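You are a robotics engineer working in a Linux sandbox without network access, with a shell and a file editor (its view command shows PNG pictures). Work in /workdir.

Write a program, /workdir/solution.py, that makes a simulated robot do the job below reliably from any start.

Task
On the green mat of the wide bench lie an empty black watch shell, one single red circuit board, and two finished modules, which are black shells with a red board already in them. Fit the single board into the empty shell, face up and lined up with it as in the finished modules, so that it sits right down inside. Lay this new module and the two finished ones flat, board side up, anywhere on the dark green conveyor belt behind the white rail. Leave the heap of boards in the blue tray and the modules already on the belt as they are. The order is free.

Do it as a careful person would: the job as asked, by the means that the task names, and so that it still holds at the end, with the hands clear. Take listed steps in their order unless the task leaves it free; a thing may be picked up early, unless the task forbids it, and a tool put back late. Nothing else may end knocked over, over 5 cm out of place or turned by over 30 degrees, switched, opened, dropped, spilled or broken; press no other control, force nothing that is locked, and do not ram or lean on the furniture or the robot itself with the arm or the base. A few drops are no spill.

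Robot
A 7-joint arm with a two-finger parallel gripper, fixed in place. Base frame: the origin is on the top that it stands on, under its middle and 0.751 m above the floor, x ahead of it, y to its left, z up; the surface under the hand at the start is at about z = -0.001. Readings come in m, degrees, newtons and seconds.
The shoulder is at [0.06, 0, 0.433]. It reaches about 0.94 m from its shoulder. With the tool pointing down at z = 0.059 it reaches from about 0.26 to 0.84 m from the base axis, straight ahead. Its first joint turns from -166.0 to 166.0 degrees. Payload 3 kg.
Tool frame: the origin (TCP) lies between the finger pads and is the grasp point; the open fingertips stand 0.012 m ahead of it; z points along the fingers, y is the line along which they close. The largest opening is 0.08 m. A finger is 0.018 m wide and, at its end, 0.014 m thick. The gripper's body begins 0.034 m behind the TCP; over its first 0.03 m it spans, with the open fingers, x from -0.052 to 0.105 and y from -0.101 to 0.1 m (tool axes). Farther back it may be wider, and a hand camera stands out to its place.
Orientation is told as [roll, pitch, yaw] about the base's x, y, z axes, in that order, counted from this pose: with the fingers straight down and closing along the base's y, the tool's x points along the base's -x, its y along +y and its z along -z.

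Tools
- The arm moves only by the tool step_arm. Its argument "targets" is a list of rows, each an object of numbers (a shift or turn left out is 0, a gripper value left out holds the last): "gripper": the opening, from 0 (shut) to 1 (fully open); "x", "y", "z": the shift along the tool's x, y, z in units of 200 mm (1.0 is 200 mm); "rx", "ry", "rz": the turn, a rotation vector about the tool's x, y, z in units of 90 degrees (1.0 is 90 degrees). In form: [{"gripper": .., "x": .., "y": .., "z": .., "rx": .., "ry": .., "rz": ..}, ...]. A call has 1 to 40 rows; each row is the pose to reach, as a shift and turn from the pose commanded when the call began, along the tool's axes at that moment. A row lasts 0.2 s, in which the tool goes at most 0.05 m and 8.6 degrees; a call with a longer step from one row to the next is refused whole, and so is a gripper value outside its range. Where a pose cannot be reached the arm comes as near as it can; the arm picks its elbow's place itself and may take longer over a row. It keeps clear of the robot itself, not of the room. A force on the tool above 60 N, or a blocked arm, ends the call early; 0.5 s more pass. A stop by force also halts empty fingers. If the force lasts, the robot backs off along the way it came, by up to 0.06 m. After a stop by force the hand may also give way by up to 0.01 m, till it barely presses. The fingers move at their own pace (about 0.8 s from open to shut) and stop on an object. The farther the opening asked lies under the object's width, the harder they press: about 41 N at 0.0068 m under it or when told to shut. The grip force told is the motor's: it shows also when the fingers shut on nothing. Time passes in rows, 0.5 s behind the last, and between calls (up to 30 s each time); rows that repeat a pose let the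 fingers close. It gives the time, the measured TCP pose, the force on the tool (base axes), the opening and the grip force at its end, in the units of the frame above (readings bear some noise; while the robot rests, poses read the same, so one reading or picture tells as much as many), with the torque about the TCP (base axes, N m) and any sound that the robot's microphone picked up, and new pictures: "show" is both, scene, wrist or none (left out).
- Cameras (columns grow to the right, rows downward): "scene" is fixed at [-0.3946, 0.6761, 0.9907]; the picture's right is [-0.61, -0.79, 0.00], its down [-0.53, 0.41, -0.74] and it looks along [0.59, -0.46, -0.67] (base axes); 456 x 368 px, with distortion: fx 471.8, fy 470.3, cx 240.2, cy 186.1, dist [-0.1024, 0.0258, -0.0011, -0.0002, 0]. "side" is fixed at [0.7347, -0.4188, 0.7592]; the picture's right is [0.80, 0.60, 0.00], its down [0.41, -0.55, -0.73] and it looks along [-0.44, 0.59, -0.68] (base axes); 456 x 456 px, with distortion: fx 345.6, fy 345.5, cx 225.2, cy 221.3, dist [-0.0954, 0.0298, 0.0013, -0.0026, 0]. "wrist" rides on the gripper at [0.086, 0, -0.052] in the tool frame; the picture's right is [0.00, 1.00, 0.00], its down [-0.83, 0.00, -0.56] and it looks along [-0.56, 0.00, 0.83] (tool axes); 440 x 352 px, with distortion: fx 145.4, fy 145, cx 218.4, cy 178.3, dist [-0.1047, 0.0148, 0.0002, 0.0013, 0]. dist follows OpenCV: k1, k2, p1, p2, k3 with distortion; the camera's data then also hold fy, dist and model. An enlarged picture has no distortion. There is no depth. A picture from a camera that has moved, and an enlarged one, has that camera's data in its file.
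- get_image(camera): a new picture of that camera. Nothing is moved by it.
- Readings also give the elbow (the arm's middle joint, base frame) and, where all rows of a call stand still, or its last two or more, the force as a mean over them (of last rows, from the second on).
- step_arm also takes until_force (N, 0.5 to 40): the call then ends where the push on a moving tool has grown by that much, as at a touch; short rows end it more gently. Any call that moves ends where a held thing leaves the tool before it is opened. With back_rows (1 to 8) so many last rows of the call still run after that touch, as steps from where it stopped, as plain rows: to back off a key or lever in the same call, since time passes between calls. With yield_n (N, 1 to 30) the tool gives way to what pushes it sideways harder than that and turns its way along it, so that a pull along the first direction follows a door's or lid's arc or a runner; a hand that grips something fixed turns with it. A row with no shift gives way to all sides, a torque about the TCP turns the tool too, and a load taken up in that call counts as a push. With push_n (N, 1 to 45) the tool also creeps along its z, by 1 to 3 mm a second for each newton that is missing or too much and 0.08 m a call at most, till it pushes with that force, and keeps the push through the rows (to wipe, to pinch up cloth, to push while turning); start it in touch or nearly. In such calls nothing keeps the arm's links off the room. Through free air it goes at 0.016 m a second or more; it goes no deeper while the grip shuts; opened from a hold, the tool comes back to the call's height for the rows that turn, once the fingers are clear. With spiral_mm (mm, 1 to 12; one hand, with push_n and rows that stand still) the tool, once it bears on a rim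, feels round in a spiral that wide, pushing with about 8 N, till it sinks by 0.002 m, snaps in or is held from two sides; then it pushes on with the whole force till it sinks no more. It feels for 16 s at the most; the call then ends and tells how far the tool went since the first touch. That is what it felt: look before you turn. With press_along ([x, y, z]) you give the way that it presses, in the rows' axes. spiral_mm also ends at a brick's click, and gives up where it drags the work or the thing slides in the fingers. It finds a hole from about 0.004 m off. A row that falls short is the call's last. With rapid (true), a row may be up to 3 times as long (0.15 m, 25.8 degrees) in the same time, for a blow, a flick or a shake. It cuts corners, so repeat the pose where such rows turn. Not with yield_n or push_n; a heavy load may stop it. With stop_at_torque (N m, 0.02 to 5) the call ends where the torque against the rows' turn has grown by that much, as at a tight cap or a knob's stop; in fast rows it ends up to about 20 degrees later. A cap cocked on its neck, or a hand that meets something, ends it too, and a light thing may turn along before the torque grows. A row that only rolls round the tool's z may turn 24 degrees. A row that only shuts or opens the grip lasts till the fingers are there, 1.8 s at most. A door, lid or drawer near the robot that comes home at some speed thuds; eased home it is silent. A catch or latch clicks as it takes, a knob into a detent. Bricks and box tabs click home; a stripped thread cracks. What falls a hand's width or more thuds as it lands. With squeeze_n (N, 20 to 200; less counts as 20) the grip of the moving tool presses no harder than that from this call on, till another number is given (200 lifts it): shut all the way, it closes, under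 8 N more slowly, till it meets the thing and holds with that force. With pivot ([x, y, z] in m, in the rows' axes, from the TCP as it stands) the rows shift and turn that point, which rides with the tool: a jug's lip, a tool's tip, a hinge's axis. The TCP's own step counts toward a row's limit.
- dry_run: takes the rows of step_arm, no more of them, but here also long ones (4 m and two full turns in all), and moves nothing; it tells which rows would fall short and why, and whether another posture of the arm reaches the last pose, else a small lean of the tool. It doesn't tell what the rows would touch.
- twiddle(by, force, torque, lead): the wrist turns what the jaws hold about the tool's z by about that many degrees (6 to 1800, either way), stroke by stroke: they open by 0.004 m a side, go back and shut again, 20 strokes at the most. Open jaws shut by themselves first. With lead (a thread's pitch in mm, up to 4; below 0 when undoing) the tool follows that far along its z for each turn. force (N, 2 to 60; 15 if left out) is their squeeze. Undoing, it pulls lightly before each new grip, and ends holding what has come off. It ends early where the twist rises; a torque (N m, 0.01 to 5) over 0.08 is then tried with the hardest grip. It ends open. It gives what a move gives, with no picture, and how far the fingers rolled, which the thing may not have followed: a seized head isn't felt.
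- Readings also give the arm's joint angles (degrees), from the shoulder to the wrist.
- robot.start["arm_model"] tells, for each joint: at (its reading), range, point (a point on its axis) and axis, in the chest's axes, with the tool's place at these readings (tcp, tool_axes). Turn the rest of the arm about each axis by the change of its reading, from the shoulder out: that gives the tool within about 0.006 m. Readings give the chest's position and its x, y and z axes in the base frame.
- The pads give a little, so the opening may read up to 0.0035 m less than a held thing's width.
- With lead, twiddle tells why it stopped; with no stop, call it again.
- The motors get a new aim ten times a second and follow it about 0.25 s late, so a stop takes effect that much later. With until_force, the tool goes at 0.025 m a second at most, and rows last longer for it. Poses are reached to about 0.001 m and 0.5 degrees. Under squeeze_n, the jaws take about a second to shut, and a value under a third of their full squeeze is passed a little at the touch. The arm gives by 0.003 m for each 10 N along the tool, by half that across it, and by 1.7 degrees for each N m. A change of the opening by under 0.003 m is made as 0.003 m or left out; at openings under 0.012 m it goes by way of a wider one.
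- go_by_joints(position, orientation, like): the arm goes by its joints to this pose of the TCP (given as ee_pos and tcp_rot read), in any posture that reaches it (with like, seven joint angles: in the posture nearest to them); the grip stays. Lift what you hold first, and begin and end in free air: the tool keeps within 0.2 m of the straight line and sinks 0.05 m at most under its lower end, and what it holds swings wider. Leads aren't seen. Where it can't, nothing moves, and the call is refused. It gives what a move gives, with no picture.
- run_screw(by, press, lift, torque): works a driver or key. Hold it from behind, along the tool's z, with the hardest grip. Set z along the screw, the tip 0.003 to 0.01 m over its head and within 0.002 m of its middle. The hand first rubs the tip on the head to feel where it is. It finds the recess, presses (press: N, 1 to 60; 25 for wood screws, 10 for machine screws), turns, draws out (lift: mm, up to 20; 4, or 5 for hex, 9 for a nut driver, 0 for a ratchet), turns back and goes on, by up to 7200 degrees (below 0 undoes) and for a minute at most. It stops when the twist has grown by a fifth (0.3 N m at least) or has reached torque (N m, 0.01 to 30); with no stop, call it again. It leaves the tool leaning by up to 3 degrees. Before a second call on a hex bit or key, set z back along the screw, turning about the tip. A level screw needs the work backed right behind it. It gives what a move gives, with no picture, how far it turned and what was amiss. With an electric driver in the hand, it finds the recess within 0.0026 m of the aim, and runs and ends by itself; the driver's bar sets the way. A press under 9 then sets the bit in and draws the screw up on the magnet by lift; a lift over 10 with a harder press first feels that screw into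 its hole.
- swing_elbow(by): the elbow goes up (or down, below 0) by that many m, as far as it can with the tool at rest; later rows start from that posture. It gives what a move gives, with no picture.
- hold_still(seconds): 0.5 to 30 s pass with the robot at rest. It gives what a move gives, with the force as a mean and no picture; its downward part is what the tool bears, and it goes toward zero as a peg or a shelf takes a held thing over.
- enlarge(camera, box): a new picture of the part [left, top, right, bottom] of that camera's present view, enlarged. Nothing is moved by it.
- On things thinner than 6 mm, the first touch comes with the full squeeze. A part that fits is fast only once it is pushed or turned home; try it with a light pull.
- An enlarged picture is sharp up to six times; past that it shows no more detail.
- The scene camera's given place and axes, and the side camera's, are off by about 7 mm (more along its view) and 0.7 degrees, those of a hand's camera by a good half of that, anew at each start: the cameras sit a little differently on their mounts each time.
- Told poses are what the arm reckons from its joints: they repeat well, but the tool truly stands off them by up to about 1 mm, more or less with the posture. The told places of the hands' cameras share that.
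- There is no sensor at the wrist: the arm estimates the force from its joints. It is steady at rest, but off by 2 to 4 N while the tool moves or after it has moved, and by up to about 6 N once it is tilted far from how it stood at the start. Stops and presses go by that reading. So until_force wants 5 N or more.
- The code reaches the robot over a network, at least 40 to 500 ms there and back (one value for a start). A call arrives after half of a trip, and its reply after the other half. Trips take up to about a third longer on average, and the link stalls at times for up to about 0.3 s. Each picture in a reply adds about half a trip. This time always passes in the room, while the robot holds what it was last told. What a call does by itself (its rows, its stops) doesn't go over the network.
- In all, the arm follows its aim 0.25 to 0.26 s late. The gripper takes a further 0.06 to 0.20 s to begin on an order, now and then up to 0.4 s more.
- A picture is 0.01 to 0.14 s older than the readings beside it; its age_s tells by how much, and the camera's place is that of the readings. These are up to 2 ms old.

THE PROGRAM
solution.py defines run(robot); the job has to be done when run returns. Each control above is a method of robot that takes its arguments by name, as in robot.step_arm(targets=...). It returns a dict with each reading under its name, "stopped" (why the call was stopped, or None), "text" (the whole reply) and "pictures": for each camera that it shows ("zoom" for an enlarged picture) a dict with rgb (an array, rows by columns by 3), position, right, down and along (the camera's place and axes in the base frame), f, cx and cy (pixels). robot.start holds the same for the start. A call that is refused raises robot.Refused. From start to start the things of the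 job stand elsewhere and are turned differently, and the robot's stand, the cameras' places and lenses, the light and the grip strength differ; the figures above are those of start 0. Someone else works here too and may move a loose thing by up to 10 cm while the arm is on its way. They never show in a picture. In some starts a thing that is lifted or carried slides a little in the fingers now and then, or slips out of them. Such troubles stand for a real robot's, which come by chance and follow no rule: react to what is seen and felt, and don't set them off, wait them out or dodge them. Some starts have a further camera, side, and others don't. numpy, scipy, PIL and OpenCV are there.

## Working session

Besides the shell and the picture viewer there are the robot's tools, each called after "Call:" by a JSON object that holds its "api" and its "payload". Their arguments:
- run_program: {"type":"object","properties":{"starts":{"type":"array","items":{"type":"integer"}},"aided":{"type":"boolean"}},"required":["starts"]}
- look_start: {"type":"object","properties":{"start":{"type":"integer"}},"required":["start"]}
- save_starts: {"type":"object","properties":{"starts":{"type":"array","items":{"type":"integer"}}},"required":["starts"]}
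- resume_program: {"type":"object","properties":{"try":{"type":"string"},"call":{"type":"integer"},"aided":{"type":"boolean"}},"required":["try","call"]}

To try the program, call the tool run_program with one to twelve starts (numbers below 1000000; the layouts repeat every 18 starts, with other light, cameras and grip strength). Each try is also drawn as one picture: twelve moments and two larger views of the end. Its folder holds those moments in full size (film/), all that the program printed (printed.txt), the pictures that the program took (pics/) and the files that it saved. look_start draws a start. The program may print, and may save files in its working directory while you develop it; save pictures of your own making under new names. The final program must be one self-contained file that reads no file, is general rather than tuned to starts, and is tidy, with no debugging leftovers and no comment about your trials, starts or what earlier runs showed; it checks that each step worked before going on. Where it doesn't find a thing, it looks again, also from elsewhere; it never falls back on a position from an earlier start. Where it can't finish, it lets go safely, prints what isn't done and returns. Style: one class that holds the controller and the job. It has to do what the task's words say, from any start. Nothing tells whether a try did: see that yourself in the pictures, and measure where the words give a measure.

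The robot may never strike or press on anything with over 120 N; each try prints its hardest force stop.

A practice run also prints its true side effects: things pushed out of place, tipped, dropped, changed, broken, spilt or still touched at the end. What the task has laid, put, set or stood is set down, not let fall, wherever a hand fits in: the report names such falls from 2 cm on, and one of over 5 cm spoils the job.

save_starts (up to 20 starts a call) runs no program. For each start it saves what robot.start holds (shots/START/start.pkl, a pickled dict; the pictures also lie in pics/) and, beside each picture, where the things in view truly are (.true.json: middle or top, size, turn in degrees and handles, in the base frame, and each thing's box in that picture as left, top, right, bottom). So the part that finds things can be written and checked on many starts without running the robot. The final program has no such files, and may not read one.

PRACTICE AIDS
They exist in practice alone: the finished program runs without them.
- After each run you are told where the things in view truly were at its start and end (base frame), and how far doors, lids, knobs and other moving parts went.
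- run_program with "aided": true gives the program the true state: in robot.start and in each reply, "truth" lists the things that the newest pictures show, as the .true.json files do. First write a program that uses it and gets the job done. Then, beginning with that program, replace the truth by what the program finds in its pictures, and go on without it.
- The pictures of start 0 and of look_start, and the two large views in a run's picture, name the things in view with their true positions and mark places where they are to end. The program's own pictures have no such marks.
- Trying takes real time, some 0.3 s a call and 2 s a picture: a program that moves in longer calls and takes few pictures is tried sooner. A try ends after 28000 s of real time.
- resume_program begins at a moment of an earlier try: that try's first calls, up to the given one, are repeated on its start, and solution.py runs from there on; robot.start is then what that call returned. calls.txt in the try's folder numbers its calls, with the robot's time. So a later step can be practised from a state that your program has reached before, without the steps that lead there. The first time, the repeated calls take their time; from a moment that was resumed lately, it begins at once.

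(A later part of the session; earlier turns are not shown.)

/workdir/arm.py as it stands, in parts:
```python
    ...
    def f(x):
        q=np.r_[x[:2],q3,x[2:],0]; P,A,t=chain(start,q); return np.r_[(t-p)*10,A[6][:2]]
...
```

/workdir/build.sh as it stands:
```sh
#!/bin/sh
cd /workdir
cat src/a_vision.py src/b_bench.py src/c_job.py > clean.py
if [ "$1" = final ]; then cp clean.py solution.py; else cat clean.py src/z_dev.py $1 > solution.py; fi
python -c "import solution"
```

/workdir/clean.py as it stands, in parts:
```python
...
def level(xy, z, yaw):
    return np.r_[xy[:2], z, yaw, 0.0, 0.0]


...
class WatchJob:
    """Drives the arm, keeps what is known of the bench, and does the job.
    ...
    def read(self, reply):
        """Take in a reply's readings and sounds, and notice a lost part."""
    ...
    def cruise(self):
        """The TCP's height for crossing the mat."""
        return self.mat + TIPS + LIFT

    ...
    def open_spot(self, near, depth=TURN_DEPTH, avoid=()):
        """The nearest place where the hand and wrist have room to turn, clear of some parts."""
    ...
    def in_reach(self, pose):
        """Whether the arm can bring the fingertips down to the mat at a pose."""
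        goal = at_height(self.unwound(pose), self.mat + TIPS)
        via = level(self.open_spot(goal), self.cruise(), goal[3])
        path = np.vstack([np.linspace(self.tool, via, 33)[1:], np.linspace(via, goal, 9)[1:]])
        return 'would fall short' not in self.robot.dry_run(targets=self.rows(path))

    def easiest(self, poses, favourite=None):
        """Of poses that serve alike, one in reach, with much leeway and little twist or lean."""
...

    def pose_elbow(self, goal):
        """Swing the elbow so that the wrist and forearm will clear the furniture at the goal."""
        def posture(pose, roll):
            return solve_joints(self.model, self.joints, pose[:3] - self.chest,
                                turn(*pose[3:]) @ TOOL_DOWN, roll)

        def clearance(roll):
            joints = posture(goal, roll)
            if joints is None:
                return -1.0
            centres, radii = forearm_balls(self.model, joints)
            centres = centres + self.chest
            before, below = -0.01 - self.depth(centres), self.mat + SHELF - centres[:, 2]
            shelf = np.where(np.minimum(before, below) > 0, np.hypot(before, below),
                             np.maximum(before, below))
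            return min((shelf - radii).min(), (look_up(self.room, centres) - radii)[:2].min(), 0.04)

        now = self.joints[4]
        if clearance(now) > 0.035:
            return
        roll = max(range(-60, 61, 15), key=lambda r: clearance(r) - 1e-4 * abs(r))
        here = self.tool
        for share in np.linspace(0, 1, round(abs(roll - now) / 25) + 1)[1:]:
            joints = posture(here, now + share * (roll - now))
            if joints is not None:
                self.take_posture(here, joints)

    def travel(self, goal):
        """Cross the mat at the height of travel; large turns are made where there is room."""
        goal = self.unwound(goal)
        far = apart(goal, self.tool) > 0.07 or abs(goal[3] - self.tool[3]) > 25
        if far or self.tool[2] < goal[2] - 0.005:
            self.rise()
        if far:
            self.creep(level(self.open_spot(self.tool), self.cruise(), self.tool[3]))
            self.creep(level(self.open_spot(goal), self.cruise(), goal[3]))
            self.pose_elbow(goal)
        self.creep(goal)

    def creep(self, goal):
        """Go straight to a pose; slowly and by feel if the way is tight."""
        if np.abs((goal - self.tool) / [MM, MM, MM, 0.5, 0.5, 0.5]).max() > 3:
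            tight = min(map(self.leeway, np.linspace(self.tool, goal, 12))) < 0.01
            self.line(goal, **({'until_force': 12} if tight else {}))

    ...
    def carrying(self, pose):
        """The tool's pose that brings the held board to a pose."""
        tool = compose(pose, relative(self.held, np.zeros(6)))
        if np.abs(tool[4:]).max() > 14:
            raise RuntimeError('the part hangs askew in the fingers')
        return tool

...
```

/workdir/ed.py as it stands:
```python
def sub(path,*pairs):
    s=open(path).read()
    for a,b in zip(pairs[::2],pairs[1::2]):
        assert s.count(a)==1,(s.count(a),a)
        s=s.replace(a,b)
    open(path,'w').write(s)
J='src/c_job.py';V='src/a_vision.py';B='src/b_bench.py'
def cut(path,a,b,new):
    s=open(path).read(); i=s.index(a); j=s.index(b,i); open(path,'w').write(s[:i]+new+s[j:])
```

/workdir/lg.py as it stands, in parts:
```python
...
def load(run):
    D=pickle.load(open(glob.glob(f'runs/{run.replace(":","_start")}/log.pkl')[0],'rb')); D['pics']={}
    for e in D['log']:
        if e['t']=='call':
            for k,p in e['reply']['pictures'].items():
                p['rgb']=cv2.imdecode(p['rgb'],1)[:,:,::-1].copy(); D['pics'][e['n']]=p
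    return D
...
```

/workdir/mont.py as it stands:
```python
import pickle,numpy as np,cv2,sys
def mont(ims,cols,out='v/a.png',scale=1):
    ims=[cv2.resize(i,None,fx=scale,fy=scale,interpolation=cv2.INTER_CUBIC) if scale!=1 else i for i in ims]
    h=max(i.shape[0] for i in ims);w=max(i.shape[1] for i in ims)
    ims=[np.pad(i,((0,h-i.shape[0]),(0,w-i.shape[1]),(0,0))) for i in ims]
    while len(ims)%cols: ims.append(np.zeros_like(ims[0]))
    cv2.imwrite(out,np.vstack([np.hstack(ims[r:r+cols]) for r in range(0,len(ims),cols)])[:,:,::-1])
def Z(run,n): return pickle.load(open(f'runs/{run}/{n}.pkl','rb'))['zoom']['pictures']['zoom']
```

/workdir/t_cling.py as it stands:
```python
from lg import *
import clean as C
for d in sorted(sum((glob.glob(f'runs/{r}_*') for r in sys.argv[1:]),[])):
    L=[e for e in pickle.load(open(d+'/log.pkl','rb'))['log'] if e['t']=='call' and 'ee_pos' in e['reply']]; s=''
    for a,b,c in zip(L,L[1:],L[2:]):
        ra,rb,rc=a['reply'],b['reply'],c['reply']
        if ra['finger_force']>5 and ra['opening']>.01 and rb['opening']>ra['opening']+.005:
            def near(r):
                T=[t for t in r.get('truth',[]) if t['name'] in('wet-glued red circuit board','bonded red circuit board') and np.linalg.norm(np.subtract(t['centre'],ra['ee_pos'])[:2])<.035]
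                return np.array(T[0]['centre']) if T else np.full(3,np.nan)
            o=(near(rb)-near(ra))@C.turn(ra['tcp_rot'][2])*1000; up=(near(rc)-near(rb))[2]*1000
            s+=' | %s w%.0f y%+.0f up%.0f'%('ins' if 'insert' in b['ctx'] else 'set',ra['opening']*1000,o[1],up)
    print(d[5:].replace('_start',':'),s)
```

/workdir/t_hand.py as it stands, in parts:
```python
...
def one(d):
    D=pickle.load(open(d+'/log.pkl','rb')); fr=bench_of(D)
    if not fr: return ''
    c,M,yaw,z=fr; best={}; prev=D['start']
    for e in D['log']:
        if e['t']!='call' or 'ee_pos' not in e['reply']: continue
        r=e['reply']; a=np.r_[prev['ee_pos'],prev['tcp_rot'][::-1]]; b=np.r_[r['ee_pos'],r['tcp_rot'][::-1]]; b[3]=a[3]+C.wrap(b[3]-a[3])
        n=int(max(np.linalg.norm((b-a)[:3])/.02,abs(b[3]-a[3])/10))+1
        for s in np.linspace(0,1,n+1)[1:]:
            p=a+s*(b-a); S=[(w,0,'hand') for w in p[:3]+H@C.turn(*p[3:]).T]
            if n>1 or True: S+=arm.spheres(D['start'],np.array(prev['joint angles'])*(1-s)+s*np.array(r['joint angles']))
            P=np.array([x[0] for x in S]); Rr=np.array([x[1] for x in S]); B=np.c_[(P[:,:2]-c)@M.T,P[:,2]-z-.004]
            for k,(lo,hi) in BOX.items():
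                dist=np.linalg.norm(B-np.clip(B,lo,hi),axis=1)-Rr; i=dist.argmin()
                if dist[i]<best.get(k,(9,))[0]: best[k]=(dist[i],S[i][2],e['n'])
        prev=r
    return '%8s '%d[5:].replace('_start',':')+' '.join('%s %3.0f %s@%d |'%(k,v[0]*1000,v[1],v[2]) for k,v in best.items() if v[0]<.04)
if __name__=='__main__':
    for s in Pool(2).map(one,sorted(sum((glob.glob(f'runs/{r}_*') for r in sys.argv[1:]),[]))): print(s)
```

Call:
{"api": "run_program", "payload": {"starts": [6,24,11,41,35,30], "aided": true}}

```text
start 6: the program ran to its end; ended at 322 s after 229 calls; force stops 0; side effects: none; picture: runs/043_start6/film.png
truly, at the start (base frame, m): wet-glued red circuit board middle [0.413, 0.34, 0.003], turned -88.0 degrees; work shell top [0.524, 0.515, 0.003], turned -52.0 degrees; black watch shell middle [0.524, 0.515, 0.004], turned -52.0 degrees; green conveyor belt middle [0.797, 0.415, -0.04], turned -88.0 degrees; wet-glued watch module middle [0.385, 0.505, 0.004], turned -102.0 degrees; cured watch module middle [0.176, 0.305, 0.004], turned -76.0 degrees; ram of the press middle [0.21, 0.106, 0.155], slid to 0.0 (shut 0.0, open 0.041); press lever middle [0.249, 0.071, 0.261], turned to -0.0 degrees (shut 0.0, open 88.0); bonded red circuit board middle [0.186, 0.294, 0.006], turned -76.0 degrees; slide table of the press middle [0.198, 0.106, 0.022], slid to 0.0 (shut 0.0, open 0.075); wet-glued red circuit board middle [0.389, 0.491, 0.006], turned -102.0 degrees; fitted red circuit board middle [0.645, 0.314, 0.408], turned -101.0 degrees; black watch module middle [0.655, 0.326, 0.406], turned -101.0 degrees; black watch module middle [0.658, 0.39, 0.41], turned -96.0 degrees; fitted red circuit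 board middle [0.665, 0.377, 0.41], turned -96.0 degrees; black watch module middle [0.666, 0.427, 0.406], turned -7.0 degrees
truly, at the end (base frame, m): wet-glued red circuit board middle [0.685, 0.414, 0.002], turned -180.0 degrees; work shell top [0.699, 0.422, -0.001], turned -180.0 degrees; black watch shell middle [0.699, 0.422, 0.0], turned -180.0 degrees; green conveyor belt middle [0.797, 0.415, -0.04], turned -88.0 degrees; wet-glued watch module middle [0.7, 0.352, 0.0], turned -180.0 degrees; cured watch module middle [0.7, 0.286, 0.0], turned -179.0 degrees; black watch module middle [0.658, 0.39, 0.41], turned -96.0 degrees; fitted red circuit board middle [0.665, 0.377, 0.41], turned -96.0 degrees; black watch module middle [0.666, 0.427, 0.406], turned -7.0 degrees; red circuit board middle [0.671, 0.436, 0.429], turned 115.0 degrees; fitted red circuit board middle [0.645, 0.314, 0.408], turned -101.0 degrees; black watch module middle [0.655, 0.326, 0.406], turned -101.0 degrees; fitted red circuit board middle [0.678, 0.432, 0.416], turned -7.0 degrees; red circuit board middle [0.667, 0.375, 0.433], turned 62.0 degrees; black watch module middle [0.692, 0.388, 0.413], turned -93.0 degrees; fitted red circuit board middle [0.688, 0.373, 0.411], turned -93.0 degrees
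truly, parts that move: ram of the press slides from 0 (shut) to 41 (open) mm: 0 at the start, 0 to 0 on the way, 0 at the end; press lever turns from 0 (shut) to 88 (open) degrees: -0 at the start, -0 to -0 on the way, -0 at the end; slide table of the press slides from 0 (shut) to 75 (open) mm: 0 at the start, 0 to 0 on the way, 0 at the end
faked board 330
Trouble: the board is not where it was.
wall 363 cpu 33

start 24: the program ran to its end; ended at 339 s after 245 calls; force stops 0; side effects: none; picture: runs/043_start24/film.png
truly, at the start (base frame, m): wet-glued red circuit board middle [0.413, 0.34, 0.003], turned -88.0 degrees; work shell top [0.524, 0.515, 0.003], turned -52.0 degrees; black watch shell middle [0.524, 0.515, 0.004], turned -52.0 degrees; green conveyor belt middle [0.797, 0.415, -0.04], turned -88.0 degrees; wet-glued watch module middle [0.385, 0.505, 0.004], turned -102.0 degrees; cured watch module middle [0.176, 0.305, 0.004], turned -76.0 degrees; press lever middle [0.249, 0.071, 0.261], turned to -0.0 degrees (shut 0.0, open 88.0); ram of the press middle [0.21, 0.106, 0.155], slid to 0.0 (shut 0.0, open 0.041); black hard case middle [0.699, 0.059, 0.406], turned -123.0 degrees; black phone middle [0.702, 0.178, 0.406], turned -92.0 degrees; lid of the hard case middle [0.699, 0.059, 0.418], turned to -0.0 degrees (shut 0.0, open 150.0); black door fob middle [0.704, 0.05, 0.424], turned -113.0 degrees; fitted red circuit board middle [0.661, 0.187, 0.002], turned 140.0 degrees; black watch module middle [0.676, 0.184, 0.0], turned 140.0 degrees; fitted red circuit board middle [0.645, 0.314, 0.408], turned -101.0 degrees; black watch module middle [0.7, 0.267, 0.406], turned -10.0 degrees
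truly, at the end (base frame, m): wet-glued red circuit board middle [0.674, 0.409, 0.002], turned 180.0 degrees; work shell top [0.687, 0.416, -0.001], turned 179.0 degrees; black watch shell middle [0.687, 0.416, 0.0], turned 179.0 degrees; green conveyor belt middle [0.797, 0.415, -0.04], turned -88.0 degrees; wet-glued watch module middle [0.687, 0.357, 0.0], turned 180.0 degrees; cured watch module middle [0.687, 0.296, 0.0], turned 179.0 degrees; black watch module middle [0.658, 0.39, 0.41], turned -96.0 degrees; fitted red circuit board middle [0.665, 0.377, 0.41], turned -96.0 degrees; fitted red circuit board middle [0.645, 0.314, 0.408], turned -101.0 degrees; black watch module middle [0.666, 0.427, 0.406], turned -7.0 degrees; black watch module middle [0.655, 0.326, 0.406], turned -101.0 degrees; red circuit board middle [0.671, 0.436, 0.429], turned 115.0 degrees; red circuit board middle [0.667, 0.375, 0.433], turned 62.0 degrees; fitted red circuit board middle [0.678, 0.432, 0.416], turned -7.0 degrees; fitted red circuit board middle [0.688, 0.373, 0.411], turned -93.0 degrees; black watch module middle [0.694, 0.396, 0.426], turned -46.0 degrees
truly, parts that move: press lever turns from 0 (shut) to 88 (open) degrees: -0 at the start, -0 to -0 on the way, -0 at the end; ram of the press slides from 0 (shut) to 41 (open) mm: 0 at the start, 0 to 0 on the way, 0 at the end; lid of the hard case turns from 0 (shut) to 150 (open) degrees: -0 at the start, -0 to -0 on the way, -0 at the end; slide table of the press slides from 0 (shut) to 75 (open) mm: 0 at the start, 0 to 0 on the way, 0 at the end; probe clamp of the tester turns from 0 (shut) to 105 (open) degrees: 93.2 at the start, 93.2 to 93.2 on the way, 93.2 at the end
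faked module 90
Trouble: a part slipped out of the fingers.
wall 389 cpu 27

start 11: the program ran to its end; ended at 320 s after 225 calls; force stops 0; side effects: none; picture: runs/043_start11/film.png
truly, at the start (base frame, m): wet-glued red circuit board middle [0.53, -0.055, 0.0], turned -131.0 degrees; work shell top [0.74, 0.014, -0.001], turned 95.0 degrees; black watch shell middle [0.74, 0.014, 0.0], turned 95.0 degrees; green conveyor belt middle [0.862, -0.264, -0.044], turned -131.0 degrees; wet-glued watch module middle [0.622, 0.085, 0.0], turned -145.0 degrees; cured watch module middle [0.334, 0.081, 0.0], turned -119.0 degrees; black hard case middle [0.547, -0.456, 0.402], turned -166.0 degrees; lid of the hard case middle [0.548, -0.456, 0.414], turned to -0.0 degrees (shut 0.0, open 150.0); black phone middle [0.631, -0.371, 0.402], turned 45.0 degrees; black door fob middle [0.545, -0.466, 0.42], turned -156.0 degrees; press lever middle [0.227, -0.139, 0.257], turned to -0.0 degrees (shut 0.0, open 88.0); black watch module middle [0.69, -0.304, 0.402], turned -53.0 degrees; fitted red circuit board middle [0.682, -0.233, 0.404], turned -144.0 degrees; fitted red circuit board middle [0.683, -0.286, 0.422], turned -113.0 degrees; black watch module middle [0.695, -0.325, 0.419], turned 49.0 degrees; black watch module middle [0.696, -0.276, 0.42], turned -113.0 degrees
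truly, at the end (base frame, m): wet-glued red circuit board middle [0.816, -0.14, -0.002], turned 138.0 degrees; work shell top [0.831, -0.143, -0.005], turned 137.0 degrees; black watch shell middle [0.831, -0.143, -0.004], turned 137.0 degrees; green conveyor belt middle [0.862, -0.264, -0.044], turned -131.0 degrees; wet-glued watch module middle [0.784, -0.197, -0.004], turned 138.0 degrees; cured watch module middle [0.712, -0.253, -0.004], turned 48.0 degrees; black watch module middle [0.743, -0.187, 0.406], turned -139.0 degrees; fitted red circuit board middle [0.74, -0.201, 0.406], turned -139.0 degrees; black watch module middle [0.775, -0.165, 0.402], turned -50.0 degrees; red circuit board middle [0.784, -0.161, 0.425], turned 72.0 degrees; fitted red circuit board middle [0.682, -0.233, 0.404], turned -144.0 degrees; black watch module middle [0.697, -0.231, 0.402], turned -144.0 degrees; fitted red circuit board middle [0.787, -0.17, 0.413], turned -50.0 degrees; red circuit board middle [0.74, -0.203, 0.429], turned 18.0 degrees; black watch module middle [0.767, -0.211, 0.409], turned -136.0 degrees; black watch module middle [0.774, -0.207, 0.422], turned -89.0 degrees
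truly, parts that move: lid of the hard case turns from 0 (shut) to 150 (open) degrees: -0 at the start, -0 to -0 on the way, -0 at the end; press lever turns from 0 (shut) to 88 (open) degrees: -0 at the start, -0 to -0 on the way, -0 at the end; ram of the press slides from 0 (shut) to 41 (open) mm: 0 at the start, 0 to 0 on the way, 0 at the end; slide table of the press slides from 0 (shut) to 75 (open) mm: 0 at the start, 0 to 0 on the way, 0 at the end; probe clamp of the tester turns from 0 (shut) to 105 (open) degrees: 95.1 at the start, 95.1 to 95.1 on the way, 95.1 at the end
faked board 330
Trouble: the board is not where it was.
wall 364 cpu 33

start 41: the program ran to its end; ended at 302 s after 219 calls; force stops 0; side effects: none; picture: runs/043_start41/film.png
truly, at the start (base frame, m): wet-glued red circuit board middle [0.524, -0.047, 0.002], turned -136.0 degrees; work shell top [0.753, -0.036, 0.002], turned 60.0 degrees; black watch shell middle [0.753, -0.036, 0.002], turned 60.0 degrees; green conveyor belt middle [0.837, -0.283, -0.041], turned -136.0 degrees; wet-glued watch module middle [0.628, 0.085, 0.002], turned -150.0 degrees; cured watch module middle [0.341, 0.106, 0.002], turned -124.0 degrees; press lever middle [0.215, -0.104, 0.26], turned to -0.0 degrees (shut 0.0, open 88.0); fitted red circuit board middle [0.577, -0.333, 0.001], turned 92.0 degrees; black phone middle [0.598, -0.37, 0.405], turned -140.0 degrees; black hard case middle [0.507, -0.447, 0.405], turned -171.0 degrees; black watch module middle [0.584, -0.346, -0.002], turned 92.0 degrees; fitted red circuit board middle [0.66, -0.237, 0.406], turned -149.0 degrees; lid of the hard case middle [0.507, -0.447, 0.417], turned to -0.0 degrees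 (shut 0.0, open 150.0); ram of the press middle [0.215, -0.052, 0.154], slid to 0.0 (shut 0.0, open 0.041); black watch module middle [0.663, -0.308, 0.404], turned -58.0 degrees; black door fob middle [0.503, -0.458, 0.424], turned -161.0 degrees
truly, at the end (base frame, m): wet-glued red circuit board middle [0.774, -0.184, 0.001], turned 134.0 degrees; work shell top [0.789, -0.188, -0.002], turned 134.0 degrees; black watch shell middle [0.789, -0.188, -0.002], turned 134.0 degrees; green conveyor belt middle [0.837, -0.283, -0.041], turned -136.0 degrees; wet-glued watch module middle [0.746, -0.23, -0.002], turned 134.0 degrees; cured watch module middle [0.67, -0.282, -0.002], turned 44.0 degrees; black watch module middle [0.726, -0.196, 0.408], turned -144.0 degrees; fitted red circuit board middle [0.66, -0.237, 0.406], turned -149.0 degrees; fitted red circuit board middle [0.721, -0.209, 0.408], turned -144.0 degrees; black watch module middle [0.676, -0.236, 0.404], turned -149.0 degrees; black watch module middle [0.759, -0.177, 0.404], turned -55.0 degrees; red circuit board middle [0.769, -0.174, 0.427], turned 67.0 degrees; red circuit board middle [0.721, -0.212, 0.431], turned 14.0 degrees; fitted red circuit board middle [0.771, -0.183, 0.415], turned -55.0 degrees; fitted red circuit board middle [0.692, -0.266, 0.411], turned -178.0 degrees; black watch module middle [0.747, -0.222, 0.411], turned -141.0 degrees
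truly, parts that move: press lever turns from 0 (shut) to 88 (open) degrees: -0 at the start, -0 to -0 on the way, -0 at the end; lid of the hard case turns from 0 (shut) to 150 (open) degrees: -0 at the start, -0 to -0 on the way, -0 at the end; ram of the press slides from 0 (shut) to 41 (open) mm: 0 at the start, 0 to 0 on the way, 0 at the end; slide table of the press slides from 0 (shut) to 75 (open) mm: 0 at the start, 0 to 0 on the way, 0 at the end
faked module 60
Trouble: the module is not where it was.
wall 333 cpu 27

start 35: the program ran to its end; ended at 489 s after 291 calls; force stops 0; side effects: none; picture: runs/043_start35/film.png
truly, at the start (base frame, m): wet-glued red circuit board middle [0.455, 0.261, 0.001], turned -93.0 degrees; work shell top [0.575, 0.417, 0.001], turned 1.0 degrees; black watch shell middle [0.575, 0.417, 0.002], turned 1.0 degrees; green conveyor belt middle [0.845, 0.301, -0.042], turned -93.0 degrees; wet-glued watch module middle [0.442, 0.429, 0.002], turned -107.0 degrees; cured watch module middle [0.216, 0.249, 0.002], turned -81.0 degrees; lid of the hard case middle [0.714, -0.044, 0.415], turned to -0.0 degrees (shut 0.0, open 150.0); black phone middle [0.728, 0.075, 0.404], turned -97.0 degrees; press lever middle [0.267, 0.009, 0.259], turned to -0.0 degrees (shut 0.0, open 88.0); module tester plug middle [0.434, -0.346, 0.052], turned -93.0 degrees; fitted red circuit board middle [0.688, 0.087, 0.0], turned 135.0 degrees; black watch module middle [0.702, 0.082, -0.002], turned 135.0 degrees; yellow jar lid middle [0.818, 0.061, 0.428], turned -85.0 degrees; ram of the press middle [0.232, 0.047, 0.153], slid to 0.0 (shut 0.0, open 0.041); black watch module middle [0.734, 0.163,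 0.404], turned -15.0 degrees; empty water bottle middle [0.819, -0.135, 0.511], turned -153.0 degrees
truly, at the end (base frame, m): wet-glued red circuit board middle [0.731, 0.36, 0.0], turned 176.0 degrees; work shell top [0.745, 0.367, -0.003], turned 177.0 degrees; black watch shell middle [0.745, 0.367, -0.002], turned 177.0 degrees; green conveyor belt middle [0.845, 0.301, -0.042], turned -93.0 degrees; wet-glued watch module middle [0.736, 0.227, -0.002], turned 176.0 degrees; cured watch module middle [0.741, 0.296, -0.002], turned 176.0 degrees; black watch module middle [0.704, 0.289, 0.407], turned -101.0 degrees; fitted red circuit board middle [0.709, 0.276, 0.408], turned -101.0 degrees; black watch module middle [0.715, 0.325, 0.404], turned -12.0 degrees; red circuit board middle [0.72, 0.334, 0.426], turned 110.0 degrees; fitted red circuit board middle [0.684, 0.214, 0.405], turned -106.0 degrees; black watch module middle [0.695, 0.226, 0.403], turned -106.0 degrees; fitted red circuit board middle [0.728, 0.329, 0.414], turned -12.0 degrees; red circuit board middle [0.711, 0.274, 0.43], turned 56.0 degrees; black watch module middle [0.737, 0.284, 0.41], turned -98.0 degrees; black watch module middle [0.74, 0.292, 0.423], turned -51.0 degrees
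truly, parts that move: lid of the hard case turns from 0 (shut) to 150 (open) degrees: -0 at the start, -0 to -0 on the way, -0 at the end; press lever turns from 0 (shut) to 88 (open) degrees: -0 at the start, -0 to -0 on the way, -0 at the end; ram of the press slides from 0 (shut) to 41 (open) mm: 0 at the start, 0 to 0 on the way, 0 at the end; slide table of the press slides from 0 (shut) to 75 (open) mm: 0 at the start, 0 to 0 on the way, 0 at the end; socket rail switch turns from 0 (shut) to 90 (open) degrees: 90 at the start, 90 to 90 on the way, 90 at the end
faked shell 210
Trouble: a part slipped out of the fingers.
Trouble: a part slipped out of the fingers.
wall 535 cpu 31

start 30: the program ran to its end; ended at 347 s after 210 calls; force stops 0; side effects: none; picture: runs/043_start30/film.png
truly, at the start (base frame, m): wet-glued red circuit board middle [0.452, -0.391, 0.0], turned -83.0 degrees; work shell top [0.54, -0.242, 0.0], turned 63.0 degrees; black watch shell middle [0.54, -0.242, 0.0], turned 63.0 degrees; green conveyor belt middle [0.829, -0.285, -0.043], turned -83.0 degrees; wet-glued watch module middle [0.41, -0.229, 0.0], turned -97.0 degrees; cured watch module middle [0.219, -0.445, 0.0], turned -71.0 degrees; heaped red circuit board middle [0.505, 0.102, 0.075], turned -105.0 degrees; heaped red circuit board middle [0.528, 0.052, 0.074], turned -152.0 degrees; heaped red circuit board middle [0.543, 0.059, 0.077], turned 66.0 degrees; heaped red circuit board middle [0.534, 0.05, 0.076], turned 8.0 degrees; heaped red circuit board middle [0.502, 0.093, 0.067], turned 20.0 degrees; heaped red circuit board middle [0.487, 0.136, 0.073], turned 28.0 degrees; heaped red circuit board middle [0.528, 0.08, 0.066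], turned -32.0 degrees; heaped red circuit board middle [0.49, 0.025, 0.076], turned -121.0 degrees; heaped red circuit board middle [0.538, 0.042, 0.07], turned 176.0 degrees; heaped red circuit board middle [0.488, 0.073, 0.064], turned 128.0 degrees
truly, at the end (base frame, m): wet-glued red circuit board middle [0.701, -0.306, -0.001], turned -83.0 degrees; work shell top [0.692, -0.294, -0.004], turned -83.0 degrees; black watch shell middle [0.692, -0.294, -0.004], turned -83.0 degrees; green conveyor belt middle [0.829, -0.285, -0.043], turned -83.0 degrees; wet-glued watch module middle [0.681, -0.195, -0.004], turned -84.0 degrees; cured watch module middle [0.716, -0.403, -0.004], turned 97.0 degrees; black watch module middle [0.693, -0.321, 0.406], turned -91.0 degrees; fitted red circuit board middle [0.701, -0.333, 0.406], turned -91.0 degrees; fitted red circuit board middle [0.686, -0.398, 0.404], turned -96.0 degrees; black watch module middle [0.698, -0.284, 0.402], turned -2.0 degrees; black watch module middle [0.695, -0.385, 0.402], turned -96.0 degrees; red circuit board middle [0.701, -0.274, 0.425], turned 120.0 degrees; red circuit board middle [0.702, -0.335, 0.429], turned 66.0 degrees; fitted red circuit board middle [0.709, -0.277, 0.413], turned -2.0 degrees; black watch module middle [0.726, -0.32, 0.409], turned -88.0 degrees; fitted red circuit board middle [0.723, -0.335, 0.408], turned -88.0 degrees
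truly, parts that move: slide table of the press slides from 0 (shut) to 75 (open) mm: 0 at the start, 0 to 0 on the way, 0 at the end; ram of the press slides from 0 (shut) to 41 (open) mm: 0 at the start, 0 to 0 on the way, 0 at the end; press lever turns from 0 (shut) to 88 (open) degrees: -0 at the start, -0 to -0 on the way, -0 at the end
faked shell 270
Trouble: a part slipped out of the fingers.
wall 439 cpu 25
```

```bash
cd /workdir && python t_hand.py 043; python t_cling.py 042 043 | cut -c1-150; cat > t_q5.py <<'EOF'
from lg import *
for d in sorted(sum((glob.glob(f'runs/{r}_*') for r in sys.argv[1:]),[])):
    L=[e for e in pickle.load(open(d+'/log.pkl','rb'))['log'] if e['t']=='call' and 'ee_pos' in e['reply']]
    q=np.array([e['reply']['joint angles'] for e in L]); k=np.abs(q[:,4]).argmax()
    short=[e['n'] for e in L if 'short' in e['reply']['text'] or 'as near as' in e['reply']['text']]
    print(d[5:].replace('_start',':'),'q5 %.0f@%d q6 %.0f..%.0f q7 %.0f..%.0f'%(q[k,4],L[k]['n'],q[:,5].min(),q[:,5].max(),q[:,6].min(),q[:,6].max()),short[:8])
EOF
python t_q5.py 031 033 041 042 043; python - <<'EOF'
import pickle
D=pickle.load(open('/workdir/runs/042_start6/log.pkl','rb'))
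print(D['start']['arm_model']['range'])
for e in D['log']:
    if e['t']=='call' and 'ee_pos' in e['reply'] and 410<e['n']<433: print(e['n'],e['name'][:4],e['ctx'][-2:],e['reply']['ee_pos'],e['reply']['tcp_rot'][2],e['reply']['joint angles'])
    if e['t']=='call' and e['n']==431: print(e['reply']['text'][:900])
EOF
```

```text
  043:11 shelf  15 hand@2 | lever  30 hand@2 |
  043:24 shelf  38 j7@159 | press  22 hand@2 | lever  26 hand@2 |
  043:30 shelf  -7 j7@2 | pbase  32 hand@186 |
  043:35 shelf  37 j7@2 | tray  37 hand@65 |
  043:41 shelf  27 fore@210 | press  26 hand@2 | post  19 hand@2 |
   043:6 shelf  38 j7@166 |
042:1  | ins w16 y+1 up0 | set w16 y-0 up0 | set w16 y+0 up0 | set w16 y+0 up0
042:4  | ins w16 y+0 up0 | set w16 y+0 up0 | set w16 y-4 up0 | set w16 y+0 up0
042:5  | ins w16 y+0 up0 | set w16 y+0 up0 | set w16 y+0 up0 | set w32 y+0 up0 | set w16 y+0 up0
042:6  | ins w16 y+0 up0 | set w16 y+1 up0 | set w16 y+0 up0 | set w32 y+0 up0 | set w16 y+0 up0 | set w16 y+0 up0 | set w16 y+0 up0 | set w16 y+0 up0
042:7  | ins w16 y+0 up0 | set w16 y-2 up0 | set w16 y+0 up0 | set w32 y+0 up0 | set w16 y+0 up0
042:8  | ins w16 y+0 up0 | set w16 y+1 up0 | set w16 y-1 up0 | set w16 y+1 up0
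043:11  | ins w16 y+1 up0 | set w16 y-1 up0 | set w16 y+0 up0 | set w32 y+0 up0 | set w16 y+1 up0
043:24  | ins w16 y+2 up0 | set w16 y+1 up0 | set w16 y+0 up0 | set w32 y+0 up0 | set w16 y+0 up0
043:30  | ins w16 y-0 up0 | set w16 y+1 up0 | set w16 y+0 up0 | set w16 y+0 up0
043:35  | ins w16 y-1 up0 | set w16 y-0 up0 | set w32 y+0 up0 | set w16 y+0 up0 | set w16 y+0 up0
043:41  | ins w16 y+0 up0 | set w16 y+0 up0 | set w16 y+0 up0 | set w32 y+0 up0 | set w16 y+1 up0
043:6  | ins w16 y+0 up0 | set w16 y+5 up0 | set w16 y+5 up-1 | set w32 y+0 up0 | set w16 y+0 up0
031:77 q5 124@163 q6 -15..58 q7 -172..87 []
031:82 q5 115@147 q6 -12..59 q7 -173..110 []
031:83 q5 66@127 q6 -33..56 q7 -174..90 []
031:85 q5 133@146 q6 -22..57 q7 -189..88 []
033:100 q5 115@163 q6 -12..58 q7 -174..112 []
033:105 q5 87@148 q6 -25..56 q7 -191..108 []
033:108 q5 -55@292 q6 -24..60 q7 -99..99 []
033:110 q5 127@149 q6 -14..58 q7 -172..87 []
041:100 q5 115@163 q6 -12..58 q7 -174..112 []
041:105 q5 91@151 q6 -26..56 q7 -192..112 []
041:108 q5 -66@188 q6 -23..61 q7 -99..78 []
041:117 q5 77@145 q6 -33..57 q7 -174..112 []
041:120 q5 -74@115 q6 -1..60 q7 -104..96 []
041:85 q5 133@146 q6 -23..58 q7 -190..88 []
042:1 q5 -59@197 q6 -33..60 q7 -84..87 []
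042:4 q5 -73@138 q6 -27..62 q7 -126..91 []
042:5 q5 125@159 q6 -21..56 q7 -173..90 []
042:6 q5 164@456 q6 -34..57 q7 -210..111 [431, 432, 434, 435, 436, 437, 439, 450]
042:7 q5 103@200 q6 -29..58 q7 -175..91 []
042:8 q5 -86@192 q6 -32..63 q7 -158..88 []
043:11 q5 69@181 q6 -32..56 q7 -176..94 []
043:24 q5 114@204 q6 -11..57 q7 -191..89 []
043:30 q5 -77@206 q6 1..61 q7 -116..92 []
043:35 q5 112@245 q6 -20..57 q7 -170..85 []
043:41 q5 76@186 q6 -33..56 q7 -190..89 []
043:6 q5 114@188 q6 -11..57 q7 -189..105 []
[[-164.0, 164.0], [-99.0, 99.0], [-164.0, 164.0], [6.0, 174.0], [-164.0, 164.0], [-33.0, 179.0], [-209.0, 119.0]]
411 step ['travel', 'rise'] [0.3761, 0.4195, 0.0389] 53.1 [58.9, 43.9, -3.9, 124.3, 12.8, 12.1, -9.6]
412 step ['visit', 'travel'] [0.2149, 0.3481, 0.039] -72.9 [81.5, 38.5, -2.5, 141.3, 73.2, 1.5, 79.4]
413 step ['visit', 'travel'] [0.2153, 0.3269, 0.0382] -72.7 [73.9, 38.4, 4.2, 142.2, 81.1, -2.8, 68.8]
416 step ['grip', 'jaws'] [0.2151, 0.3264, 0.038] -72.6 [72.1, 38.6, 5.7, 141.7, 83.2, -3.4, 66.0]
417 step ['grip', 'travel'] [0.2105, 0.3273, 0.0384] -71.3 [72.2, 38.7, 6.6, 141.7, 83.9, -4.4, 64.8]
418 step ['take', 'grip'] [0.2103, 0.3267, 0.026] -71.4 [70.9, 42.2, 7.5, 136.0, 102.4, -5.5, 45.2]
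420 step ['grip', 'feel_down'] [0.21, 0.3264, 0.0125] -71.4 [75.0, 44.5, 3.5, 133.8, 107.0, -2.9, 41.8]
421 step ['grip', 'feel_down'] [0.2099, 0.3259, 0.0124] -71.3 [75.1, 44.5, 3.5, 133.9, 107.1, -2.9, 41.8]
422 step ['take', 'grip'] [0.2102, 0.3287, 0.0131] -71.8 [70.1, 44.8, 8.2, 134.2, 101.0, -6.1, 46.7]
423 step ['take', 'grip'] [0.2107, 0.3277, 0.0133] -71.3 [74.7, 44.4, 3.8, 133.8, 106.5, -3.1, 42.1]
424 step ['take', 'grip'] [0.2102, 0.3258, 0.013] -71.4 [71.0, 44.6, 7.2, 134.4, 102.0, -5.4, 45.5]
425 step ['take', 'grip'] [0.2105, 0.3277, 0.013] -71.3 [74.4, 44.5, 4.1, 133.8, 106.2, -3.3, 42.4]
426 step ['grip', 'jaws'] [0.2106, 0.3276, 0.0129] -71.8 [74.4, 44.5, 4.1, 133.8, 106.4, -3.4, 42.6]
427 step ['take', 'rise'] [0.2103, 0.3274, 0.0386] -71.8 [59.1, 41.6, 18.4, 137.6, 96.5, -12.5, 48.0]
429 step ['deliver', 'travel'] [0.212, 0.3479, 0.0381] -71.5 [44.9, 48.8, 31.6, 129.6, 104.3, -23.7, 32.9]
430 step ['deliver', 'travel'] [0.3724, 0.274, 0.0394] 72.6 [20.0, 52.5, 31.3, 118.8, 116.1, -27.7, -151.3]
431 step ['deliver', 'travel'] [0.4244, 0.2495, 0.0371] 121.6 [9.7, 57.0, 35.5, 113.2, 114.1, -32.5, -208.9]
time: 644.0
ee_pos: [0.4244, 0.2495, 0.0371]
tcp_rot: [-0.7, 0.2, 121.6]
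wrist_force: [-0.7, -1.2, -0.6]
moment: [-0.05, -0.17, 0.0]
opening: 0.016
finger_force: 21.0
joint angles: [9.7, 57.0, 35.5, 113.2, 114.1, -32.5, -208.9]
elbow: [0.349, 0.0981, 0.5491]
out of reach, approached as far as the arm can: row 7 (row 7: joint 6, 7 at its end (1 is at the shoulder); short by 0.006 m and 4.0 degrees)
joints allow a turn about the tool's z of: [360.0, 0.0]
chest position: [-0.0002, 0.0002, 0.433]
chest axes: [[1.0, 0.0, 0.0], [0.0, 1.0, 0.0], [0.0, 0.0, 1.0]]
stops so far: 5, the hardest at 90 N
432 step ['deliver', 'travel'] [0.4271, 0.2491, 0.0366] 122.4 [9.5, 57.1, 35.5, 113.1, 113.5, -32.3, -209.6]
```

```bash
cd /workdir && cat > t_elb.py <<'EOF'
from lg import *
for d in sorted(sum((glob.glob(f'runs/{r}_*') for r in sys.argv[1:]),[])):
    L=pickle.load(open(d+'/log.pkl','rb'))['log']; q=None; q0=None; s=''
    for e in L:
        if e['t']=='call' and 'ee_pos' in e['reply']:
            q=e['reply']['joint angles']
            if 'pose_elbow' not in e['ctx']: q0=q
        if e['t']=='fn' and e['name']=='pose_elbow' and (abs(q0[4])>60 or q is not q0): s+=' %.0f(%.0f,%.0f)%s'%(q0[4],q0[5],q0[6],'' if q is q0 else '>%.0f'%q[4])
    print(d[5:].replace('_start',':'),s)
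EOF
python t_elb.py 031 033 041 042 043
```

```text
031:77  -61(29,-172) -44(22,-119)>-2 45(-9,-70)>17 85(-2,74)
031:82  -19(21,-40)>-3 -40(16,-122)>-1 84(8,79) 50(14,-13)>14
031:83  -63(28,-173) -15(-10,-25)>-15 66(-8,77) -21(13,-54)>-2
031:85  -46(24,-116)>-3 88(-1,65)
033:100  -16(22,-42)>-3 -40(17,-122)>-2 45(-7,-68)>61 86(9,80) 57(18,-19)>14
033:105  -48(26,-113)>2 44(-8,-67)>56 87(3,74)>44 1(6,21)>13
033:108  24(10,41)>-26
033:110  -61(29,-172) -45(19,-120)>1 48(-9,-73)>32 86(-1,72) -10(9,-60)>12
041:100  -15(22,-42)>-3 -40(17,-122)>-2 44(-6,-67)>59 85(8,79) 54(17,-17)>14
041:105  -48(26,-114)>3 44(-8,-67)>60 91(4,69)>38 -3(7,24)>14
041:108  19(10,44)>-26 -35(-10,67)>-4 -66(-1,-57)
041:117  -60(26,-174) 77(-7,60) -61(19,-125)>-2
041:120  -37(11,-65)>-58 -71(9,-62) -4(9,52)>-42 -41(12,82)>-59
041:85  -46(25,-116)>-4 87(0,66) -12(9,-59)>12
042:1  21(11,44)>-26 -32(-11,75)>-32
042:4  -70(13,-126) -17(6,-5)>-44 -64(18,-55) -61(16,-53) -70(3,-20) -4(10,63)>-27 -32(-9,75)>-4 -70(3,-48)
042:5  -17(23,-42)>-0 -35(15,-126)>-2 45(-10,-71)>45 86(0,74)
042:6  72(-2,84)>40 -60(19,-120)>-4 83(6,69) 76(2,73) -46(13,-129)>3 84(7,69) 77(2,72) -42(12,-130)>-7 83(6,70) 74(1,74) -46(13,-128)>-5 82(6,72) 74(-0,78) -45(13,-129)>-4 82(6,72) 73(2,79) 114(-32,-209) 142(-17,-3) 163(-33,-41) 62(-3,88) -56(17,-121)>-5 83(7,72) 77(2,76) -46(13,-128)>-6 82(6,72)
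042:7  -21(23,-39)>-1 -3(-7,-31)>60 85(8,62)
042:8  -77(12,-148) -69(18,-156) 25(3,51)>2 26(10,40)>-27 -32(-11,73)>-32 -69(18,-46) -86(8,-39)
043:11  -61(29,-176) -13(-10,-29)>-13 69(-8,74)
043:24  -36(25,-119)>-0 41(-6,-66)>60 83(11,80)
043:30  -39(13,-65)>-57 -9(17,46)>-42 -64(42,-108) -77(28,-95)
043:35  -64(32,-170) -61(21,-121) -25(-10,-19)>53 89(3,56) -31(14,-136)>2
043:41  -42(26,-118)>-3 30(-5,-73)>-12 -1(-2,-22)>-13 70(-7,87) -20(12,-52)>-2
043:6  -37(28,-122)>-3 84(7,77) -22(13,-139)>19
```

```bash
cd /workdir && python - <<'EOF'
from ed import *
sub(J,
'''        """Swing the elbow so that the wrist and forearm will clear the furniture at the goal."""
''',
'''        """Swing the elbow if the forearm is wound up or would not clear things at the goal."""
''',
'if clearance(now) > 0.035:','if abs(now) < 100 and clearance(now) > 0.035:',
'''            self.creep(level(self.open_spot(goal), self.cruise(), goal[3]))
            self.pose_elbow(goal)
''',
'''            via = level(self.open_spot(goal), self.cruise(), goal[3])
            self.creep(via)
            self.pose_elbow(goal)
            self.creep(via)                 # a wound-up arm may have fallen short of it
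''')
EOF
./build.sh; awk 'length>100' clean.py; cat > x1.py <<'EOF'

def run(robot):
    import pickle
    D=pickle.load(open('/workdir/runs/042_start6/log.pkl','rb')); n=0
    for e in D['log']:
        n=e.get('n',n)
        if n<=431 and e['t']=='fn' and e['name']=='belt_place': st=e['state']
    class P:
        start=D['start']; Refused=robot.Refused
        def __getattr__(s,n):
            def call(**k):
                r=getattr(robot,n)(**k)
                print(n, r.get('ee_pos'), r.get('tcp_rot'), r.get('joint angles'), str(r.get('stopped'))[:20])
                return r
            return call
    job=WatchJob(P()); job.read(robot.start)
    job.mat,job.rail,job.held,job.mount,job.scale,job.gains=(st[k] for k in 'mat rail held mount scale gains'.split()); job.room=D['room'].astype(float)
    job.travel(job.carrying(np.array([.70,.27,.0256,181,0,0])))
EOF
cat clean.py x1.py > solution.py
```

```text
(no output)
```

Call:
{"api": "resume_program", "payload": {"try": "042_start6", "call": 431, "aided": true}}

```text
start 6: the program ran to its end; ended at 648 s after 4 calls; force stops 5, the hardest at 90 N; side effects: cured module/cap is still touched; picture: runs/044_start6/film.png
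truly, at the start (base frame, m): wet-glued red circuit board middle [0.413, 0.34, 0.003], turned -88.0 degrees; work shell top [0.524, 0.515, 0.003], turned -52.0 degrees; black watch shell middle [0.524, 0.515, 0.004], turned -52.0 degrees; green conveyor belt middle [0.797, 0.415, -0.04], turned -88.0 degrees; wet-glued watch module middle [0.385, 0.505, 0.004], turned -102.0 degrees; cured watch module middle [0.176, 0.305, 0.004], turned -76.0 degrees; ram of the press middle [0.21, 0.106, 0.155], slid to 0.0 (shut 0.0, open 0.041); press lever middle [0.249, 0.071, 0.261], turned to -0.0 degrees (shut 0.0, open 88.0); bonded red circuit board middle [0.186, 0.294, 0.006], turned -76.0 degrees; slide table of the press middle [0.198, 0.106, 0.022], slid to 0.0 (shut 0.0, open 0.075); wet-glued red circuit board middle [0.389, 0.491, 0.006], turned -102.0 degrees; fitted red circuit board middle [0.645, 0.314, 0.408], turned -101.0 degrees; black watch module middle [0.655, 0.326, 0.406], turned -101.0 degrees; black watch module middle [0.658, 0.39, 0.41], turned -96.0 degrees; fitted red circuit board middle [0.665, 0.377, 0.41], turned -96.0 degrees; black watch module middle [0.666, 0.427, 0.406], turned -7.0 degrees
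truly, at the end (base frame, m): wet-glued red circuit board middle [0.674, 0.409, 0.002], turned 91.0 degrees; work shell top [0.682, 0.396, -0.001], turned 91.0 degrees; black watch shell middle [0.682, 0.396, 0.0], turned 91.0 degrees; green conveyor belt middle [0.797, 0.415, -0.04], turned -88.0 degrees; wet-glued watch module middle [0.684, 0.295, 0.0], turned 91.0 degrees; cured watch module middle [0.447, 0.226, 0.027], turned 119.0 degrees; bonded red circuit board middle [0.434, 0.234, 0.029], turned 119.0 degrees; fitted red circuit board middle [0.661, 0.187, 0.002], turned 140.0 degrees; black watch module middle [0.676, 0.184, 0.0], turned 140.0 degrees; wet-glued red circuit board middle [0.676, 0.308, 0.002], turned 91.0 degrees; slide table of the press middle [0.198, 0.106, 0.022], slid to 0.0 (shut 0.0, open 0.075); ram of the press middle [0.21, 0.106, 0.155], slid to 0.0 (shut 0.0, open 0.041); press lever middle [0.249, 0.071, 0.261], turned to -0.0 degrees (shut 0.0, open 88.0); fitted red circuit board middle [0.645, 0.314, 0.408], turned -101.0 degrees; black watch module middle [0.655, 0.326, 0.406], turned -101.0 degrees
truly, parts that move: ram of the press slides from 0 (shut) to 41 (open) mm: 0 at the start, 0 to 0 on the way, 0 at the end; press lever turns from 0 (shut) to 88 (open) degrees: -0 at the start, -0 to -0 on the way, -0 at the end; slide table of the press slides from 0 (shut) to 75 (open) mm: 0 at the start, 0 to 0 on the way, 0 at the end
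step_arm [0.427, 0.253, 0.0374] [-1.2, 0.3, 121.5] [10.0, 57.1, 35.5, 112.7, 113.7, -32.4, -208.4] None
step_arm [0.4279, 0.2539, 0.0363] [-1.2, 0.2, 122.9] [9.7, 57.6, 35.8, 112.4, 113.3, -32.8, -209.8] None
step_arm [0.4276, 0.254, 0.0359] [-2.0, 0.3, 124.6] [9.0, 57.5, 36.7, 114.0, 109.7, -32.6, -208.0] None
step_arm [0.4307, 0.2537, 0.0359] [-2.4, 0.4, 125.5] [8.9, 57.4, 36.6, 114.1, 109.1, -32.2, -208.5] None
```

```bash
cd /workdir && cat > t_elb2.py <<'EOF'
from lg import *
for d in sorted(sum((glob.glob(f'runs/{r}_*') for r in sys.argv[1:]),[])):
    L=[e for e in pickle.load(open(d+'/log.pkl','rb'))['log'] if e['t']=='call' and 'ee_pos' in e['reply']]; s=''
    rad=lambda r:np.hypot(r['ee_pos'][0]-.06,r['ee_pos'][1])
    for a,b in zip(L,L[1:]):
        a,b=a['reply'],b['reply']; qa,qb=a['joint angles'],b['joint angles']
        if rad(b)-rad(a)>.03 and (abs(qa[4])>75 or qa[5]<-12): s+=' | r%.2f %.0f,%.0f,%.0f > r%.2f %.0f,%.0f'%(rad(a),qa[2],qa[4],qa[5],rad(b),qb[4],qb[5])
    if s: print(d[5:].replace('_start',':'),s)
EOF
python t_elb2.py 030 031 033 041 042 043
```

```text
030:75  | r0.27 -10,132,10 > r0.36 104,-6 | r0.36 10,89,-6 > r0.50 9,9
030:76  | r0.28 -8,-16,-23 > r0.36 1,-9
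030:77  | r0.29 -16,-27,-24 > r0.36 -30,-12
030:79  | r0.30 -17,-32,-21 > r0.37 -37,-8 | r0.29 25,43,-28 > r0.37 50,-10 | r0.38 -7,85,4 > r0.47 35,8
030:81  | r0.27 27,41,-32 > r0.36 52,-13
030:82  | r0.31 -15,-30,-20 > r0.38 -34,-9
030:83  | r0.28 -23,-37,-29 > r0.36 -46,-13
030:85  | r0.26 -18,-26,-30 > r0.36 -35,-13
031:77  | r0.29 -10,124,8 > r0.36 99,-3 | r0.36 6,85,-4 > r0.47 10,6
031:82  | r0.31 -12,114,9 > r0.38 89,6 | r0.38 -7,82,4 > r0.48 51,14
031:83  | r0.31 -7,-14,-18 > r0.36 -16,-10 | r0.28 30,48,-32 > r0.36 62,-13
031:85  | r0.30 21,40,-22 > r0.36 42,-10 | r0.26 -12,132,11 > r0.36 98,-4 | r0.36 4,89,-2 > r0.47 20,5
033:100  | r0.32 -14,114,10 > r0.38 90,7 | r0.38 -9,84,6 > r0.48 59,16
033:105  | r0.30 24,46,-25 > r0.37 54,-10
033:108  | r0.35 13,31,-12 > r0.39 31,-5 | r0.28 1,1,-21 > r0.36 18,-10 | r0.35 -3,-10,-12 > r0.39 -12,-5
033:110  | r0.33 12,31,-14 > r0.36 32,-9 | r0.29 -9,126,8 > r0.36 97,-3 | r0.36 8,80,-6 > r0.47 2,5
041:100  | r0.32 -13,114,10 > r0.38 91,6 | r0.38 -8,84,5 > r0.49 56,16
041:105  | r0.30 23,42,-25 > r0.36 49,-12
041:108  | r0.28 -6,-13,-20 > r0.36 5,-10
041:117  | r0.27 26,39,-32 > r0.36 49,-13
041:85  | r0.30 21,37,-22 > r0.36 40,-10 | r0.26 -13,132,12 > r0.36 97,-2 | r0.36 11,78,-7 > r0.47 -0,5
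042:1  | r0.27 -2,-5,-26 > r0.36 13,-10
042:4  | r0.28 -10,-19,-24 > r0.36 -2,-9
042:5  | r0.32 18,43,-17 > r0.36 45,-9 | r0.29 -10,124,8 > r0.36 98,-4
042:6  | r0.32 22,48,-21 > r0.37 54,-9 | r0.38 -8,82,5 > r0.53 55,23 | r0.38 -0,76,-0 > r0.41 5,-2 | r0.38 -10,82,6 > r0.53 57,24 | r0.38 -2,77,1 > r0.41 8,-2 | r0.38 -8,80,5 > r0.53 56,23 | r0.38 -8,83,5 > r0.53 57,24 | r0.38 -8,82,4 > r0.53 55,23 | r0.38 32,104,-24 > r0.42 116,-28 | r0.38 15,140,-16 > r0.51 163,-33 | r0.38 -9,82,6 > r0.53 57,24
042:7  | r0.29 26,44,-29 > r0.38 51,-9 | r0.38 -10,84,6 > r0.42 53,2
042:8  | r0.41 17,-77,12 > r0.46 -69,17 | r0.27 -26,-42,-29 > r0.36 -29,-10
043:11  | r0.31 -6,-12,-18 > r0.36 -13,-10 | r0.28 29,46,-32 > r0.36 60,-13
043:24  | r0.32 -15,112,11 > r0.38 88,9 | r0.39 -13,81,8 > r0.44 43,6
043:35  | r0.36 -2,87,1 > r0.46 21,4
043:41  | r0.29 32,54,-30 > r0.36 75,-11
043:6  | r0.32 -11,113,8 > r0.38 90,5 | r0.38 -7,81,4 > r0.44 29,2
```

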